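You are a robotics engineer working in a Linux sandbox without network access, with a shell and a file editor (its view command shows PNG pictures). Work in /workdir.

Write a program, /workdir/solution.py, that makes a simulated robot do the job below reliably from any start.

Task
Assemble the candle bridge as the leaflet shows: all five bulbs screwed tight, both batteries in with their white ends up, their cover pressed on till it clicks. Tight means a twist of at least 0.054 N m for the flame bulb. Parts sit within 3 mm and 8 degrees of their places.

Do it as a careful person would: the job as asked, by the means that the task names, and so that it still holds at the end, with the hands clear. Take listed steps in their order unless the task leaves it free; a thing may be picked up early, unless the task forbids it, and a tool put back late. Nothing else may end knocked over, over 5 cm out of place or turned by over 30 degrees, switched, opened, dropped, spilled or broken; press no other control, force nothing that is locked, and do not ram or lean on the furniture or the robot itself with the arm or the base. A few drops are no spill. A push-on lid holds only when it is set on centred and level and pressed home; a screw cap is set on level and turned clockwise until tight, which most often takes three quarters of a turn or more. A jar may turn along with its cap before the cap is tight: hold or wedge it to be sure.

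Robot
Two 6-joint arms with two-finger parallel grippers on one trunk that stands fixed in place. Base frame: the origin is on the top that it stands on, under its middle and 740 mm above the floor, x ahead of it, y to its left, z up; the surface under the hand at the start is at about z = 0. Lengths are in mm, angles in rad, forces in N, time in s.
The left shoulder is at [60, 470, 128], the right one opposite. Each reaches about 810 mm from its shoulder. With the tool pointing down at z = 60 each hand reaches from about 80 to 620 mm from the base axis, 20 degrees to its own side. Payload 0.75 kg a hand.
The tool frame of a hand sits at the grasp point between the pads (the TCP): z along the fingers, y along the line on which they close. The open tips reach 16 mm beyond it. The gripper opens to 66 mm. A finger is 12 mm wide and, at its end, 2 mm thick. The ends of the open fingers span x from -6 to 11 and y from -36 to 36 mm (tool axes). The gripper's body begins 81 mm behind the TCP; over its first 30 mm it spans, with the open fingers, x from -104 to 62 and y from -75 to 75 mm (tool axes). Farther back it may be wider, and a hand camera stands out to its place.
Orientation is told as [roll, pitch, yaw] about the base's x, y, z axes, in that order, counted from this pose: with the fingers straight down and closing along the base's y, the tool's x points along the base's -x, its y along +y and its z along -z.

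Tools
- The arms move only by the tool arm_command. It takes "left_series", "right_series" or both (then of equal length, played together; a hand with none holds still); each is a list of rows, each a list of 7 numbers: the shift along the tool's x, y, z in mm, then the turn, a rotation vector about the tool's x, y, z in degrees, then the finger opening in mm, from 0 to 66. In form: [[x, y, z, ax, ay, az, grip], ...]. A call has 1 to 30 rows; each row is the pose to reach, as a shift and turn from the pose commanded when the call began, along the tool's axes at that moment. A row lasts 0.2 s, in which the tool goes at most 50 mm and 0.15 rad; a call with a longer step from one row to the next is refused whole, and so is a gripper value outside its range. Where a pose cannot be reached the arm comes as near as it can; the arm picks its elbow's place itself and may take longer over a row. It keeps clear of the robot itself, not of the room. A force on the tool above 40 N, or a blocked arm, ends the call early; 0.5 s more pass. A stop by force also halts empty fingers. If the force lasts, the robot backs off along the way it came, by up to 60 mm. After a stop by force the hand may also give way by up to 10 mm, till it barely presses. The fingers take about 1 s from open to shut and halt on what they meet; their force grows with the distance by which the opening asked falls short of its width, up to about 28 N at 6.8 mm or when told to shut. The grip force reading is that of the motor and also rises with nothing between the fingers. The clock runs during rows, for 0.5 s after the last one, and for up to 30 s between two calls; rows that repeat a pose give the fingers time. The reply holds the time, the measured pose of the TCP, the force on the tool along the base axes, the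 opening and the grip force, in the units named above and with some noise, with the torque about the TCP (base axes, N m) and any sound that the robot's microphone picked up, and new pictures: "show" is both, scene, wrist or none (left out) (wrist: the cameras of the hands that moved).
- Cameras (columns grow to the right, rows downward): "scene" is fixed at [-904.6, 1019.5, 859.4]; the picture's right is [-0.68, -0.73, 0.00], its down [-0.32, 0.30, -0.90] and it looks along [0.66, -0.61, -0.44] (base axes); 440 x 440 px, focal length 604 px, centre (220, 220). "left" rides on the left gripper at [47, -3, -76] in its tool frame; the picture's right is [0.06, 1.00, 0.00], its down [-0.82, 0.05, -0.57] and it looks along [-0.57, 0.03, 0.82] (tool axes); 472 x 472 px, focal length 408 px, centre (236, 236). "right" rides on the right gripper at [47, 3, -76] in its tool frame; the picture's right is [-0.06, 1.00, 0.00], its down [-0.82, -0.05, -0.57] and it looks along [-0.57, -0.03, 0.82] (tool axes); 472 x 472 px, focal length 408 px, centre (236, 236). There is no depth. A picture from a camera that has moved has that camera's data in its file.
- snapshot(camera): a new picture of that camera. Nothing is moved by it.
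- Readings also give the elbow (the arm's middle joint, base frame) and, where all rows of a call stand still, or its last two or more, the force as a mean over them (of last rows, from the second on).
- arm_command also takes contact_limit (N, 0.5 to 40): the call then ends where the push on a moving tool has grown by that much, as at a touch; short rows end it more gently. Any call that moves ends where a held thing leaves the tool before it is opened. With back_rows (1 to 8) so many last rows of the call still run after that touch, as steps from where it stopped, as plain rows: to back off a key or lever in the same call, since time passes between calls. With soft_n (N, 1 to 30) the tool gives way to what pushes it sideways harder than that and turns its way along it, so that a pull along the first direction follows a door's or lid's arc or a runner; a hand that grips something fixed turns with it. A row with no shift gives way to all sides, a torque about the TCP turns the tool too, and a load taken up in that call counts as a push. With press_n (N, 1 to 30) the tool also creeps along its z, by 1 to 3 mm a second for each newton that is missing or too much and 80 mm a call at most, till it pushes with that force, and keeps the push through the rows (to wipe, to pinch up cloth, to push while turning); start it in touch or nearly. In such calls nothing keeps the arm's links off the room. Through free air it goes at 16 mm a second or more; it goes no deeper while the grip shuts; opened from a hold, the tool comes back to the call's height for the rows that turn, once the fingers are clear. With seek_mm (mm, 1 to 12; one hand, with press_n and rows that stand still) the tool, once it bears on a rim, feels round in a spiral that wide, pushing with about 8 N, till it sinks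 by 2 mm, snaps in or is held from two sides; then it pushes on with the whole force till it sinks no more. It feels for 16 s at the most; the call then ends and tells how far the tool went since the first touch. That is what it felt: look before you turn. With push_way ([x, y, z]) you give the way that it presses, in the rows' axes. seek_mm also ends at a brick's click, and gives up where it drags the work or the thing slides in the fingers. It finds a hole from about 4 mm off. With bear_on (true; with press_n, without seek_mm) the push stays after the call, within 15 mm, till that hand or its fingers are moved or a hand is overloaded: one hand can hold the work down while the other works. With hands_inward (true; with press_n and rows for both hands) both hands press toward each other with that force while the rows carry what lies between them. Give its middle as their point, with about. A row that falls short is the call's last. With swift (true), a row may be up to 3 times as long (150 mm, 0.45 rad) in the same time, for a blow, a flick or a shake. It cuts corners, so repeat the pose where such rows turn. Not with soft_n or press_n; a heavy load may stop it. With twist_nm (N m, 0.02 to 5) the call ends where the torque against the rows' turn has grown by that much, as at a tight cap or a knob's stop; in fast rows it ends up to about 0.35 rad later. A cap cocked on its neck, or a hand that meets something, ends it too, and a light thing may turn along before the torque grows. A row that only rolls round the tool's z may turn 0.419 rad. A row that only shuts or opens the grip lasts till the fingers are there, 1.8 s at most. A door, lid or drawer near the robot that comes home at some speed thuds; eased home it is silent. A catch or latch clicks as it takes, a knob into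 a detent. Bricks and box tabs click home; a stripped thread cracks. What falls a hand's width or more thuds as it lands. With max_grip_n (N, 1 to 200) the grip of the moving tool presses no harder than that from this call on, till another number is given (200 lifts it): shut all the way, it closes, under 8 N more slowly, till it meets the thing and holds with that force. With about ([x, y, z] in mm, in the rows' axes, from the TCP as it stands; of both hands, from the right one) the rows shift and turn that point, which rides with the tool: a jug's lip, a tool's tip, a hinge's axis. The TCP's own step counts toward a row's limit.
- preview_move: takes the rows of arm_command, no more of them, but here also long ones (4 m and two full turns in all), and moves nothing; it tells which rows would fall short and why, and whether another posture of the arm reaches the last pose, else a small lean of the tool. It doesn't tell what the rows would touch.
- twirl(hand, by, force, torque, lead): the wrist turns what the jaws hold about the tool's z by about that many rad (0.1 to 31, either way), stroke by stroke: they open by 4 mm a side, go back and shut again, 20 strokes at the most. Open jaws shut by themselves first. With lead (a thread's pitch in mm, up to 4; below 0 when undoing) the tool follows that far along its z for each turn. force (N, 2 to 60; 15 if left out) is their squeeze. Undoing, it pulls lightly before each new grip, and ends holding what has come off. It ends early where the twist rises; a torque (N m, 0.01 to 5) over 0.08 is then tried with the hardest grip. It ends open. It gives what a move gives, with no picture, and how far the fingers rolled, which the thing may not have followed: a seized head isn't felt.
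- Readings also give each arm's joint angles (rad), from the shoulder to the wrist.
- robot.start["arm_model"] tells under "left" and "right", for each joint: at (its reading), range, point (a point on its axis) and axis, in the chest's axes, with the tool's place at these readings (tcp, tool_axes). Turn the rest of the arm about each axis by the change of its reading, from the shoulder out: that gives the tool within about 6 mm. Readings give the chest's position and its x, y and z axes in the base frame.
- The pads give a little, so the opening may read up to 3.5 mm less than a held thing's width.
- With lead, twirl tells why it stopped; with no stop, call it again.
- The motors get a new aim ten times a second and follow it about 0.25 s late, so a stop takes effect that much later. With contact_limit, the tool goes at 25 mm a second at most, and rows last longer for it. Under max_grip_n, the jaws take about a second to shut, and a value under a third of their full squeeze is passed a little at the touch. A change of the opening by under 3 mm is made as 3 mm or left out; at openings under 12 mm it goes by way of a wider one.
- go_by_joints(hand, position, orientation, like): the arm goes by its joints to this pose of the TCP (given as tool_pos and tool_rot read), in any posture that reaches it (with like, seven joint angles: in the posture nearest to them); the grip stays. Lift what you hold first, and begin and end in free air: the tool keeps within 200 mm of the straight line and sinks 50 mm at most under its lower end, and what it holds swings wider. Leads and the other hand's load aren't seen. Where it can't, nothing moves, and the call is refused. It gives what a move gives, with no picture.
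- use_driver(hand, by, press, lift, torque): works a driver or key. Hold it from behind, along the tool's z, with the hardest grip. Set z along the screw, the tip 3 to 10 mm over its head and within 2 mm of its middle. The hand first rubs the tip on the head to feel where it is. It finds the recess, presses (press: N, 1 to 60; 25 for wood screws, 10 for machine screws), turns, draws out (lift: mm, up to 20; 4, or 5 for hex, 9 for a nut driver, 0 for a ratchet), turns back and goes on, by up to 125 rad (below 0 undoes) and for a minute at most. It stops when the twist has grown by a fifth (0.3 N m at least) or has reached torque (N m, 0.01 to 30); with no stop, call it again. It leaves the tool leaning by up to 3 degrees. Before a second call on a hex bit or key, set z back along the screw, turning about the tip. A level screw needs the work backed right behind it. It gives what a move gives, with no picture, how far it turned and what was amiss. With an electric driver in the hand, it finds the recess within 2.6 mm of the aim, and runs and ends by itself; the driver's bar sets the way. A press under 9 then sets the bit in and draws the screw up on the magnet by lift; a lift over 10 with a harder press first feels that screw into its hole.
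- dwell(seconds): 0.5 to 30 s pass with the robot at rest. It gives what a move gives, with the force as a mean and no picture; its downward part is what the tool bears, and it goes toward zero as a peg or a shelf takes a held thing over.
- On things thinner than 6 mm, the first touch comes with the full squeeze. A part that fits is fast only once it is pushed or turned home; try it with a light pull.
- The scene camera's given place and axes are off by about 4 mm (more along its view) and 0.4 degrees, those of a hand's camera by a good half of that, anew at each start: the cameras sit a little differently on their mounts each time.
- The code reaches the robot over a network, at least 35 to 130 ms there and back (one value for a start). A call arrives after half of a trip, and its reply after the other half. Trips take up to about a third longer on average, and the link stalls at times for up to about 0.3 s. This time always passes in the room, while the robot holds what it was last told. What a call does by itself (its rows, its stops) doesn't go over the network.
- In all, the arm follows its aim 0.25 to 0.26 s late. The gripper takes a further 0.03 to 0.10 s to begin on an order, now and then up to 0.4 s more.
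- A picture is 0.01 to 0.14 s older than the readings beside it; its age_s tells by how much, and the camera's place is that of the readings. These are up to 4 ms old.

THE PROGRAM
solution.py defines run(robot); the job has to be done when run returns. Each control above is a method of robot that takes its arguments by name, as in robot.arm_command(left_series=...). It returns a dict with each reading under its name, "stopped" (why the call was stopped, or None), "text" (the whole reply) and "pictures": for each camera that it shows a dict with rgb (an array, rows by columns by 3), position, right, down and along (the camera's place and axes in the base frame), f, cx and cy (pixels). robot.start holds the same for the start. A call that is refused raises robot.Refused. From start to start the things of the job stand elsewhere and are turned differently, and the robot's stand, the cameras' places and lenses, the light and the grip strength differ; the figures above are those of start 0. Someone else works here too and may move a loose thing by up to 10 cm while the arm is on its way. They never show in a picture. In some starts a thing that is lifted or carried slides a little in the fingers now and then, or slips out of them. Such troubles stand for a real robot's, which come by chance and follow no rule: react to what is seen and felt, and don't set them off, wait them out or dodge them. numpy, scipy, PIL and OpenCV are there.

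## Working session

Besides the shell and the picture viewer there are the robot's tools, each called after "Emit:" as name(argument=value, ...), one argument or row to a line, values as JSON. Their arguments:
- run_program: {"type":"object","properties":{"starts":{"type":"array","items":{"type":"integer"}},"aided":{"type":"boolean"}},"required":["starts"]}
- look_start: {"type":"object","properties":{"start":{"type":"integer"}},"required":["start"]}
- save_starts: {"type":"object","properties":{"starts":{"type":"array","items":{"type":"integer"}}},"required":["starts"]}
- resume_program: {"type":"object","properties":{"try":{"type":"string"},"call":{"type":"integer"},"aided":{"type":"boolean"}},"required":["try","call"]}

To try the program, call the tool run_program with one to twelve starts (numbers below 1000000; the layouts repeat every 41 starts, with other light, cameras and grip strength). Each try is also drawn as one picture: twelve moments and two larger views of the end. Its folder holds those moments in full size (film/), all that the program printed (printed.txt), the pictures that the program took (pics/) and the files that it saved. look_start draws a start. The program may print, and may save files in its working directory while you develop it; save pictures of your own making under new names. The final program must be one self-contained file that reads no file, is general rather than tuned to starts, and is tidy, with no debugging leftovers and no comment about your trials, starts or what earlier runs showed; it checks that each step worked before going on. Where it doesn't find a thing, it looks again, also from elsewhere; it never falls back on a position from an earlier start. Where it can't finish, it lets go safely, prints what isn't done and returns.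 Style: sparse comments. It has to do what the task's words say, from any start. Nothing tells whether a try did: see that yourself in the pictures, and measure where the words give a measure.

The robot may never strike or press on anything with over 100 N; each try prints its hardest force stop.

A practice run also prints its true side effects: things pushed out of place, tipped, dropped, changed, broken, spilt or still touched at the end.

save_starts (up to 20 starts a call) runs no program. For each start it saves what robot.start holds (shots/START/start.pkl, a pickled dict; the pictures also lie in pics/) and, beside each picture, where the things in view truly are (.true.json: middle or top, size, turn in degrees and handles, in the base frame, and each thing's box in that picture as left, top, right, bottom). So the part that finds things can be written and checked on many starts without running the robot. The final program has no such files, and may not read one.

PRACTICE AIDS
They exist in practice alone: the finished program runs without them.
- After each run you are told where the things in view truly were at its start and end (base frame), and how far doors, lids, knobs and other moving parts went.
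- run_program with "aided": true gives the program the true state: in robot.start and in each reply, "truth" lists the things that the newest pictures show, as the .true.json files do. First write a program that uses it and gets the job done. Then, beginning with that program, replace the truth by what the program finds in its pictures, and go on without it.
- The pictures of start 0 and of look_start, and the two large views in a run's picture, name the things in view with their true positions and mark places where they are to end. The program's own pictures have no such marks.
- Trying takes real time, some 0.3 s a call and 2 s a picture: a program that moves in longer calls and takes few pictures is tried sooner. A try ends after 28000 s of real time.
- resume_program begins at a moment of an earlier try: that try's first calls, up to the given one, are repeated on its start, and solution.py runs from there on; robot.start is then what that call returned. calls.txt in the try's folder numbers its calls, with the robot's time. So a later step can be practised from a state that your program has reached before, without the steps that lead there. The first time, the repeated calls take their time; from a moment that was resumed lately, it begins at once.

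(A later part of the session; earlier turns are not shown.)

```bash
cd /workdir && cat src/g_handle.py
```

```text
# ---------------------------------------------------------------- handling

TRIES = 1.2 * np.array([(0, 0), (0, 0), (1, 0), (-1, 0), (0, 1), (0, -1), (1, 1), (-1, -1), (1, -1), (-1, 1)])
SWAY = np.array([[0, 0, 0, np.sin(a), 1.3 * np.sin(1.5 * a), 2.5 * np.sin(a / 2)] for a in np.arange(1, 15).clip(0, 12) * PI / 3]) * DEG
SLIDES = [(0, 0, 0), (-1.5, -1, 0), (1.5, 1, 0), (0, 4, 0), (-4, 0, 0), (4, 0, 0), (0, -4, 0), (0, 9, 0), (-3, 0, .3), (3, 0, -.3)]
THREAD, PITCH, SEATED = 4.7, 1.87, 2.8


def tool_for(arm, goal, wish):
    """The tool's pose, near the wished turn, that brings the held part to its goal."""
    R = wish @ arm.hold[:3, :3]
    R = swing(R[:, 2], goal[:3, 2]) @ R
    if not arm.held.part.round:
        R = goal[:3, :3] @ rz(PI * (R[:, 0] @ goal[:3, 0] < 0))
    return pose(goal[:3, 3], R) @ inv(arm.hold)


def is_tight(twists):
    """Whether the last readings show well over the twist asked for, beyond the wrist's own friction."""
    return sum(twists[-3:]) / 3 > .135 or sum(twists[-6:]) / 6 > .11


def load_mask(picture):
    arm = picture.arm
    return picture.mask([] if arm.held is None else moved(inv(arm.mount) @ arm.hold, arm.held.part.solids), 5)


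class Handler(Surveyor):
    """Picks parts up, puts them down and fixes them."""

    def check(self, picture, sought=None):
        """Forget the things that this picture no longer shows, and add the new ones."""
        world = self.world
        for thing in list(world.things):
            if picture.sees(apply(thing.pose, thing.part.points[::7]))[1].mean() > .7:
                hidden = cover_of(picture, world, thing, thing.at)
                total, count = filling(picture, thing.part.body, thing.pose, hidden)
                if count > 300 and total < .3 * count:
                    log('  gone', thing.part.name, thing.at, total / count)
                    world.lose(thing)
        known = len(world.things)
        discover(world, self.recent + [picture], [picture], sought)
        for thing in world.things[known:]:
            log('  new', thing.part.name, thing.at, thing.pose[2, 2], thing.score)

    def refit_bridge(self, picture):
        """Update the bridge's pose from a near view, if that shows enough of it."""
        world = self.world
        view = (picture, picture.camera, picture.hidden | load_mask(picture))
        flat = pose(world.bridge[:3, 3] * [1, 1, 0], rz(heading(world.bridge[:, 0])))
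        starts = [shifted(flat, (x, y, 0)) for x, y in ((0, 0), (7, 0), (-7, 0), (0, 7), (0, -7))]
        fit = best_fit(world.body, flat, [view], [6, 6, .5, .002, .002, .05], starts, (16, 12, 8, 5, 3, 3), .5)
        log('    bridge %.2f' % fit.score, fit.count, difference(fit.pose, world.bridge) * [1, 1, 1, 57, 57, 57])
        peek(fit.score < .56, 'bridge', picture, seen_from(picture.camera, world.body, fit.pose), view[2])
        if fit.count < 60:
            return
        if fit.score < .42:
            world.bridge_lost = True
            raise Trouble('the bridge is not where it was')
        world.bridge = fit.pose

    def refit(self, arm):
        """Update the poses of the part in the hand and of the bridge."""
        picture = arm.picture()
        self.refit_load(picture)
        self.refit_bridge(picture)

    @staticmethod
    def refit_load(picture):
        arm = picture.arm
        if arm.width < 8:
            raise Trouble('the part has slipped out')
        starts = [pose((x, 0, z), ry(turn)) @ arm.hold for x, z, turn in SLIDES]
        fit = best_fit(arm.held.part.body, arm.hold, [(picture, arm.mount, picture.hidden)], [3, .7, 2, .02, .1, .02], starts)
        log('    load %.2f' % fit.score, fit.count, difference(fit.pose, arm.hold) * [1, 1, 1, 57, 57, 57])
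        peek(fit.score < .6, 'load', picture, seen_from(arm.mount, arm.held.part.body, fit.pose))
        if fit.score < .3:
            raise Trouble('the part has shifted in the hand')
        arm.hold = fit.pose

    def pick(self, plan):
        arm, world, thing = plan.target.arm, self.world, plan.thing
        part, G = thing.part, plan.grasp.at(plan.spin)
        thing.pose = plan.start
        world.failures.append(plan.start @ G)
        self.take_turn(arm)
        arm.opening = 66.
        self.travel(arm, arm.joints_for(backed(thing.pose @ G, STANDOFF)), rest=1, show='wrist')
        picture = arm.picture()
        self.check(picture)
        fit = locate(world, part, thing.pose, [picture], thing)
        log('  pick', part.name, arm.side, thing.at, 'up %.2f' % thing.pose[2, 2], 'lean %.0f' % (plan.grasp.lean / DEG), 'cost', plan.cost, 'score', fit.score, fit.count, difference(fit.pose, thing.pose) * [1, 1, 1, 57, 57, 57])
        peek(fit.score < .6, 'pick', picture, seen_from(picture.camera, part.body, fit.pose))
        if thing not in world.things or fit.score < .4:
            world.lose(thing)
            raise Trouble('the %s is not where it was' % part.name)
        thing.pose = fit.pose
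        T = thing.pose @ G
        if Site(world, arm, thing.pose, thing).rate(T, plan.opening, np.inf, 0) == np.inf:
            raise Trouble('the %s has to be taken another way' % part.name)
        arm.opening = plan.opening
        for distance in (26, 13):
            arm.move(backed(T, distance), 2.5 + distance / 4)
        for distance in (6, 0, 0, 0):
            error = arm.nudge(backed(T, distance), (0, 0, TIP))
            if (not distance and error[2] < 1.2) or arm.force[2] > 20:
                break
        log('    at', error * [1, 1, 1, 57, 57, 57], arm.force)
        if distance + error[2] > 3.5:
            raise Trouble('the fingers do not get down to the %s' % part.name)
        arm.grip(0, SQUEEZE[part])
        arm.hold = inv(arm.tool) @ thing.pose
        arm.hold[1, 3] = 0
        log('    grip', arm.width, arm.reply[arm.side + '_finger_force'])
        if abs(arm.width + 1.2 - plan.grasp.width) > 3:
            world.lose(thing)
            raise Trouble('the %s was missed' % part.name)
        arm.held, arm.grasp, arm.heard = thing, plan.grasp, ''
        world.things.remove(thing)
        arm.move(raised(arm.tool, 25), 5, 0, 0)
        world.failures.pop()

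    def release(self, arm, rise=35):
        arm.relax()
        arm.grip(min(arm.width + 7.5, 66))
        arm.held = None
        if rise:
            arm.move(raised(arm.tool, rise), 6, show='wrist')

    def lay_down(self, site):
        arm, thing = site.arm, site.arm.held
        wish = (site.pose @ arm.grasp.at(site.best(arm.grasp)[1]))[:3, :3]
        log('  lay down', site.pose[:3, 3], site.pose[:3, 2])
        self.travel(arm, arm.joints_for(raised(tool_for(arm, site.pose, wish), 25)), rest=1, show='wrist')
        with contextlib.suppress(Trouble):
            self.refit_load(arm.picture())
        T = tool_for(arm, site.pose, wish)
        arm.move(raised(T, 9), 4)
        arm.nudge(raised(T, -2.5), arm.hold[:3, 3], learn=0)
        self.world.things.append(Thing(thing.part, site.pose))
        self.release(arm)

    def insert(self, arm, slot):
        """Bring the held part into the mouth of its slot. Gives the tool's pose at which it sits."""
        world = self.world
        spin = Seat(world, arm, slot).best(arm.grasp)[1]
        if spin is None:
            raise Trouble('the hand cannot get at the place')
        wish = world.bridge @ slot.pose @ arm.grasp.at(spin)
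        if slot.part is BULB and not arm.grasp.lean:
            start = plan_strokes(world, arm, slot)[0]
            wish = wish if start is None else start

        def over(height):
            return raised(tool_for(arm, world.bridge @ slot.pose, wish[:3, :3]), height)

        high = next((h for h in (42, 34, 26) if strain(arm, over(slot.entry + h)) < strain(arm, over(slot.entry)) + 1), 20)
        self.travel(arm, arm.joints_for(over(slot.entry + high)), rest=1, show='wrist')
        self.refit(arm)
        for aside in TRIES:
            arm.move(over(slot.entry + 16), 5, .7, show='wrist')
            self.refit(arm)
            T = shifted(over(0), np.r_[aside, 0])
            if self.enter(arm, slot, T):
                return T
            log('    STALLED')
            arm.move(raised(arm.tool, 28), 5, 0)
        raise Trouble('the %s does not go in' % slot.part.name)

    def enter(self, arm, slot, T):
        """Ease the held part into its slot; tells whether it went in, rather than stop short or give way in the fingers."""
        hold, needed = arm.hold, 1.5 if slot.part is BULB else 6
        tip = apply(hold, (0, 0, -slot.part.half))
        for height in (10, 5):
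            arm.nudge(raised(T, slot.entry + height), tip)
            log('    down', height, difference(arm.tool @ pose(tip), raised(T, slot.entry + height) @ pose(tip)) * [1, 1, 1, 57, 57, 57])
        for depth, doubt in ((4.5, 1.5), (8, 0), (12, 0)):
            error = arm.nudge(raised(T, slot.entry - depth), tip, learn=0)
            log('    down', -depth, error * [1, 1, 1, 57, 57, 57], arm.force)
            if error[2] > 5.5 or depth - error[2] > needed + doubt:
                break
        if depth - error[2] < needed:
            return False
        self.refit_load(arm.picture())
        if angle(arm.hold[:3, 2], hold[:3, 2]) > 8 * DEG or norm(arm.hold[:3, 3] - hold[:3, 3]) > 4:
            return False
        arm.hold = hold
        return True

    @staticmethod
    def lower(arm, slot, T):
        """Follow the part down to its seat in steps that limit the push; where it binds, sway the wrist."""
        height = arm.tool[2, 3] - T[2, 3]
        for _ in range(12):
            arm.move(raised(T, max(height - 11, -3)), 4, 0)
            height, last = arm.tool[2, 3] - T[2, 3], height
            log('    lower', difference(arm.tool, T) * [1, 1, 1, 57, 57, 57], arm.force)
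            if height < 2.5 or (last - height < 2 and height < 6):
                return
            if last - height < 2:
                log('NOTE binds')
                arm.send(arm.pushing(arm.q, 5) + SWAY / 2)
        raise Trouble('the %s is stuck' % slot.part.name)

    def press(self, arm, T):
        """Work the cover down over its neck with a swaying wrist, then push harder and harder till it clicks."""
        def push(force, sway):
            height = arm.tool[2, 3] - T[2, 3]
            q = arm.joints_for(raised(T, np.clip(height, 0, 8)), arm.q)
            log('    press', force, sway, difference(arm.tool, T) * [1, 1, 1, 57, 57, 57], arm.force)
            if q is None or height < -6 or not arm.send(arm.pushing(q, force) + SWAY * sway):
                raise Trouble('the cover did not click')

        arm.move(raised(T, 15), 4, 0)
        arm.nudge(raised(T, 10), apply(arm.hold, (0, 0, -COVER.half)), learn=0)
        for force, sway in ((5, .3), (7, .6), (7, .9), (8, 1.2), (8, 1.5)):
            if arm.tool[2, 3] - T[2, 3] > 3.2:
                push(force, sway)
        for force in range(11, 36, 3):
            if 'snap' not in arm.heard:
                push(force, .3)
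        if 'snap' not in arm.heard:
            raise Trouble('the cover did not click')

    def turn_in(self, arm, slot, turn):
        """Turn the bulb clockwise, and reckon how far down that takes it."""
        arm.roll(turn)
        self.world.seated[slot] = raised(slot.pose, max(self.world.proud(slot) - turn * PITCH / (2 * PI), 0))

    def start_thread(self, arm, slot):
        """Give the bulb its first turn, if it is held in line with the wrist."""
        if not arm.grasp.lean and norm(arm.hold[:2, 3]) < 1.6 and arm.hold[2, 2] < -np.cos(2.5 * DEG):
            arm.send([arm.pushing(arm.q, 2)])
            self.turn_in(arm, slot, min(plan_strokes(self.world, arm, slot)[1], 3.2))

    def screw(self, arm, slot):
        """Turn the bulb stroke by stroke till the fingers slip on it under a twist well above the one asked for."""
        world = self.world
        if plan_strokes(world, arm, slot)[2] == np.inf:
            arm = min(self.arms, key=lambda other: plan_strokes(world, other, slot)[2])
        self.take_turn(arm)
        for _ in range(14):
            T, length, _ = plan_strokes(world, arm, slot)
            if T is None:
                raise Trouble('no hand can turn the bulb')
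            arm.opening = BULB_OPENING
            if norm(difference(arm.tool, T)[:2]) > 5 or arm.tool[2, 2] > -.997:
                self.travel(arm, arm.joints_for(raised(T, 38)), rest=1, show='wrist')
                self.refit_bridge(arm.picture())
                arm.move(raised(plan_strokes(world, arm, slot)[0], 10), 5)
            arm.roll(arm.chain.sign * (arm.joints_for(T)[5] - arm.q[5]), show='wrist')
            self.refit_bridge(arm.picture())
            T = pose(apply(world.bridge, slot.pose[:3, 3]) + UP * 6.5, T[:3, :3])
            for _ in range(4):
                error = difference(arm.tool, T)
                if norm(error[:2]) < 1 and abs(error[2]) < 2.5:
                    break
                arm.nudge(T, (0, 0, 5))
            arm.grip(0, SQUEEZE[BULB])
            if abs(arm.width - 17.4) > 2:
                arm.grip(BULB_OPENING)
                arm.move(raised(arm.tool, 38), 6, show='wrist')
                self.inspect(arm, slot)
                raise Trouble('the bulb was missed')
            arm.send([arm.pushing(arm.q, 1.5)])
            z0 = difference(arm.tool, T)  #DEV
            twists, turned = [0.], 0.
            while turned < length - .1 and not is_tight(twists):
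                turn = min(length - turned, 1.4 if twists[-1] < .085 and world.proud(slot) > .8 else .25)
                self.turn_in(arm, slot, turn)
                twists.append(arm.twist)
                turned += turn
            log('    stroke', z0[:3], difference(arm.tool, T)[:3], np.array(twists[1:]), turned, arm.width)
            arm.grip(BULB_OPENING)
            if is_tight(twists):
                world.seated[slot] = slot.pose
                arm.move(raised(arm.tool, 38), 6, show='wrist')
                return arm
        raise Trouble('the bulb does not get tight')

    def height_of(self, slot, picture):
        """How far above its seat the slot's part is seen to be, or None if it is not seen there."""
        world, part, camera = self.world, slot.part, picture.camera
        T = world.bridge @ slot.pose
        solids = seen_from(camera, world.body, world.bridge)
        names = np.array(['any'] + [name for _, name in solids])[picture.paint(solids)[0]]
        covered = picture.mask(moved(inv(camera) @ T, part.solids)) & ~np.isin(names, ['hole'] + [name for _, name in part.solids])
        hidden = picture.hidden | grown(covered, 2)
        fit = best_fit(part.body, T, [(picture, camera, hidden)], [.6, .6, 6, .02, .02, .02], [raised(T, z) for z in (0, 5, 12)], enough=.6)
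        total, count = filling(picture, part.body, fit.pose, hidden)
        log('    seen', part.name, '%.2f' % fit.score, fit.count, count, '%.2f' % (total / max(count, 1)), difference(fit.pose, T) * [1, 1, 1, 57, 57, 57])
        return fit.pose[2, 3] - T[2, 3] if fit.score > .3 and total > .3 * count else None

    def measure(self, arm, slot):
        """The lowest height at which the slot's part is seen, if need be from several sides, or None."""
        heights = []
        for yaw in (None, 0, 1.3, -1.3):
            picture = arm.picture() if yaw is None else self.look(arm, apply(self.world.bridge, slot.pose[:3, 3]), 170, yaw, -.1)
            self.refit_bridge(picture)
            height = self.height_of(slot, picture)
            if height is not None:
                heights.append(height)
                if height < SEATED:
                    break
            log('NOTE not seen seated', height)
        return min(heights, default=None)

    def inspect(self, arm, slot):
        """Make sure that the slot's part is there. Gives its height above its seat."""
        height = self.measure(arm, slot)
        if height is None:
            del self.world.seated[slot]
            self.world.leads.append((slot.part, apply(self.world.bridge, slot.pose[:3, 3])))
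            raise Trouble('the %s is not in its place' % slot.part.name)
        return height

    def reseat(self, arm, slot, height):
        """Take hold again of a part that was left too high, and work it down."""
        seat = self.world.bridge @ slot.pose
        _, spin, opening = Site(self.world, arm, raised(seat, height), slot, 35).best(arm.grasp)
        if spin is not None:
            T, arm.opening = seat @ arm.grasp.at(spin), opening
            self.travel(arm, arm.joints_for(raised(T, height + 35)))
            arm.move(raised(T, height), 4)
            arm.grip(0, SQUEEZE[slot.part])
            self.lower(arm, slot, T)
            self.release(arm)

    def haul(self):
        """Move the bridge to where both hands reach all of it, if that gains enough."""
        world = self.world
        arm, G, path, goal = plan_haul(world, self.arms)
        if awkwardness(goal) > awkwardness(world.bridge) - 2:
            return
        self.hauls += 1
        log('haul', arm.side, world.bridge[:2, 3], heading(world.bridge[:, 0]) / DEG, '->', goal[:2, 3], heading(goal[:, 0]) / DEG, 'height', path[-1][2, 3], awkwardness(world.bridge), awkwardness(goal))
        self.take_turn(arm)
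        arm.opening = 66.
        before = world.bridge
        self.travel(arm, arm.joints_for(raised(before @ G, OVER_POSTS)), rest=1, show='wrist')
        self.refit_bridge(arm.picture())
        if norm(difference(world.bridge, before) * [1, 1, 1, 0, 0, 150]) > 8:
            raise Trouble('the bridge has been moved')
        arm.move(raised(world.bridge @ G, 28), 8, show='wrist')
        self.refit_bridge(arm.picture())
        T = world.bridge @ G
        arm.move(raised(T, 12), 5)
        arm.move(T, 4)
        arm.grip(0, 200)
        log('    grip', arm.width)
        if abs(arm.width - 51.5) > 3:
            raise Trouble('the bridge was missed')
        G, world.bridge_lost = inv(world.bridge) @ arm.tool, True
        joints = [arm.joints_for(P @ G) for P in path]
        arm.follow([q for q in joints if q is not None], 0)
        log('    carried', difference(arm.tool, path[-1] @ G), arm.width)
        arm.move(raised(goal @ G, -1), 3, 0)
        arm.grip(66)
        world.bridge, world.bridge_lost = goal, False
        arm.move(raised(arm.tool, OVER_POSTS), 10, show='wrist')
        self.refit_bridge(arm.picture())
```

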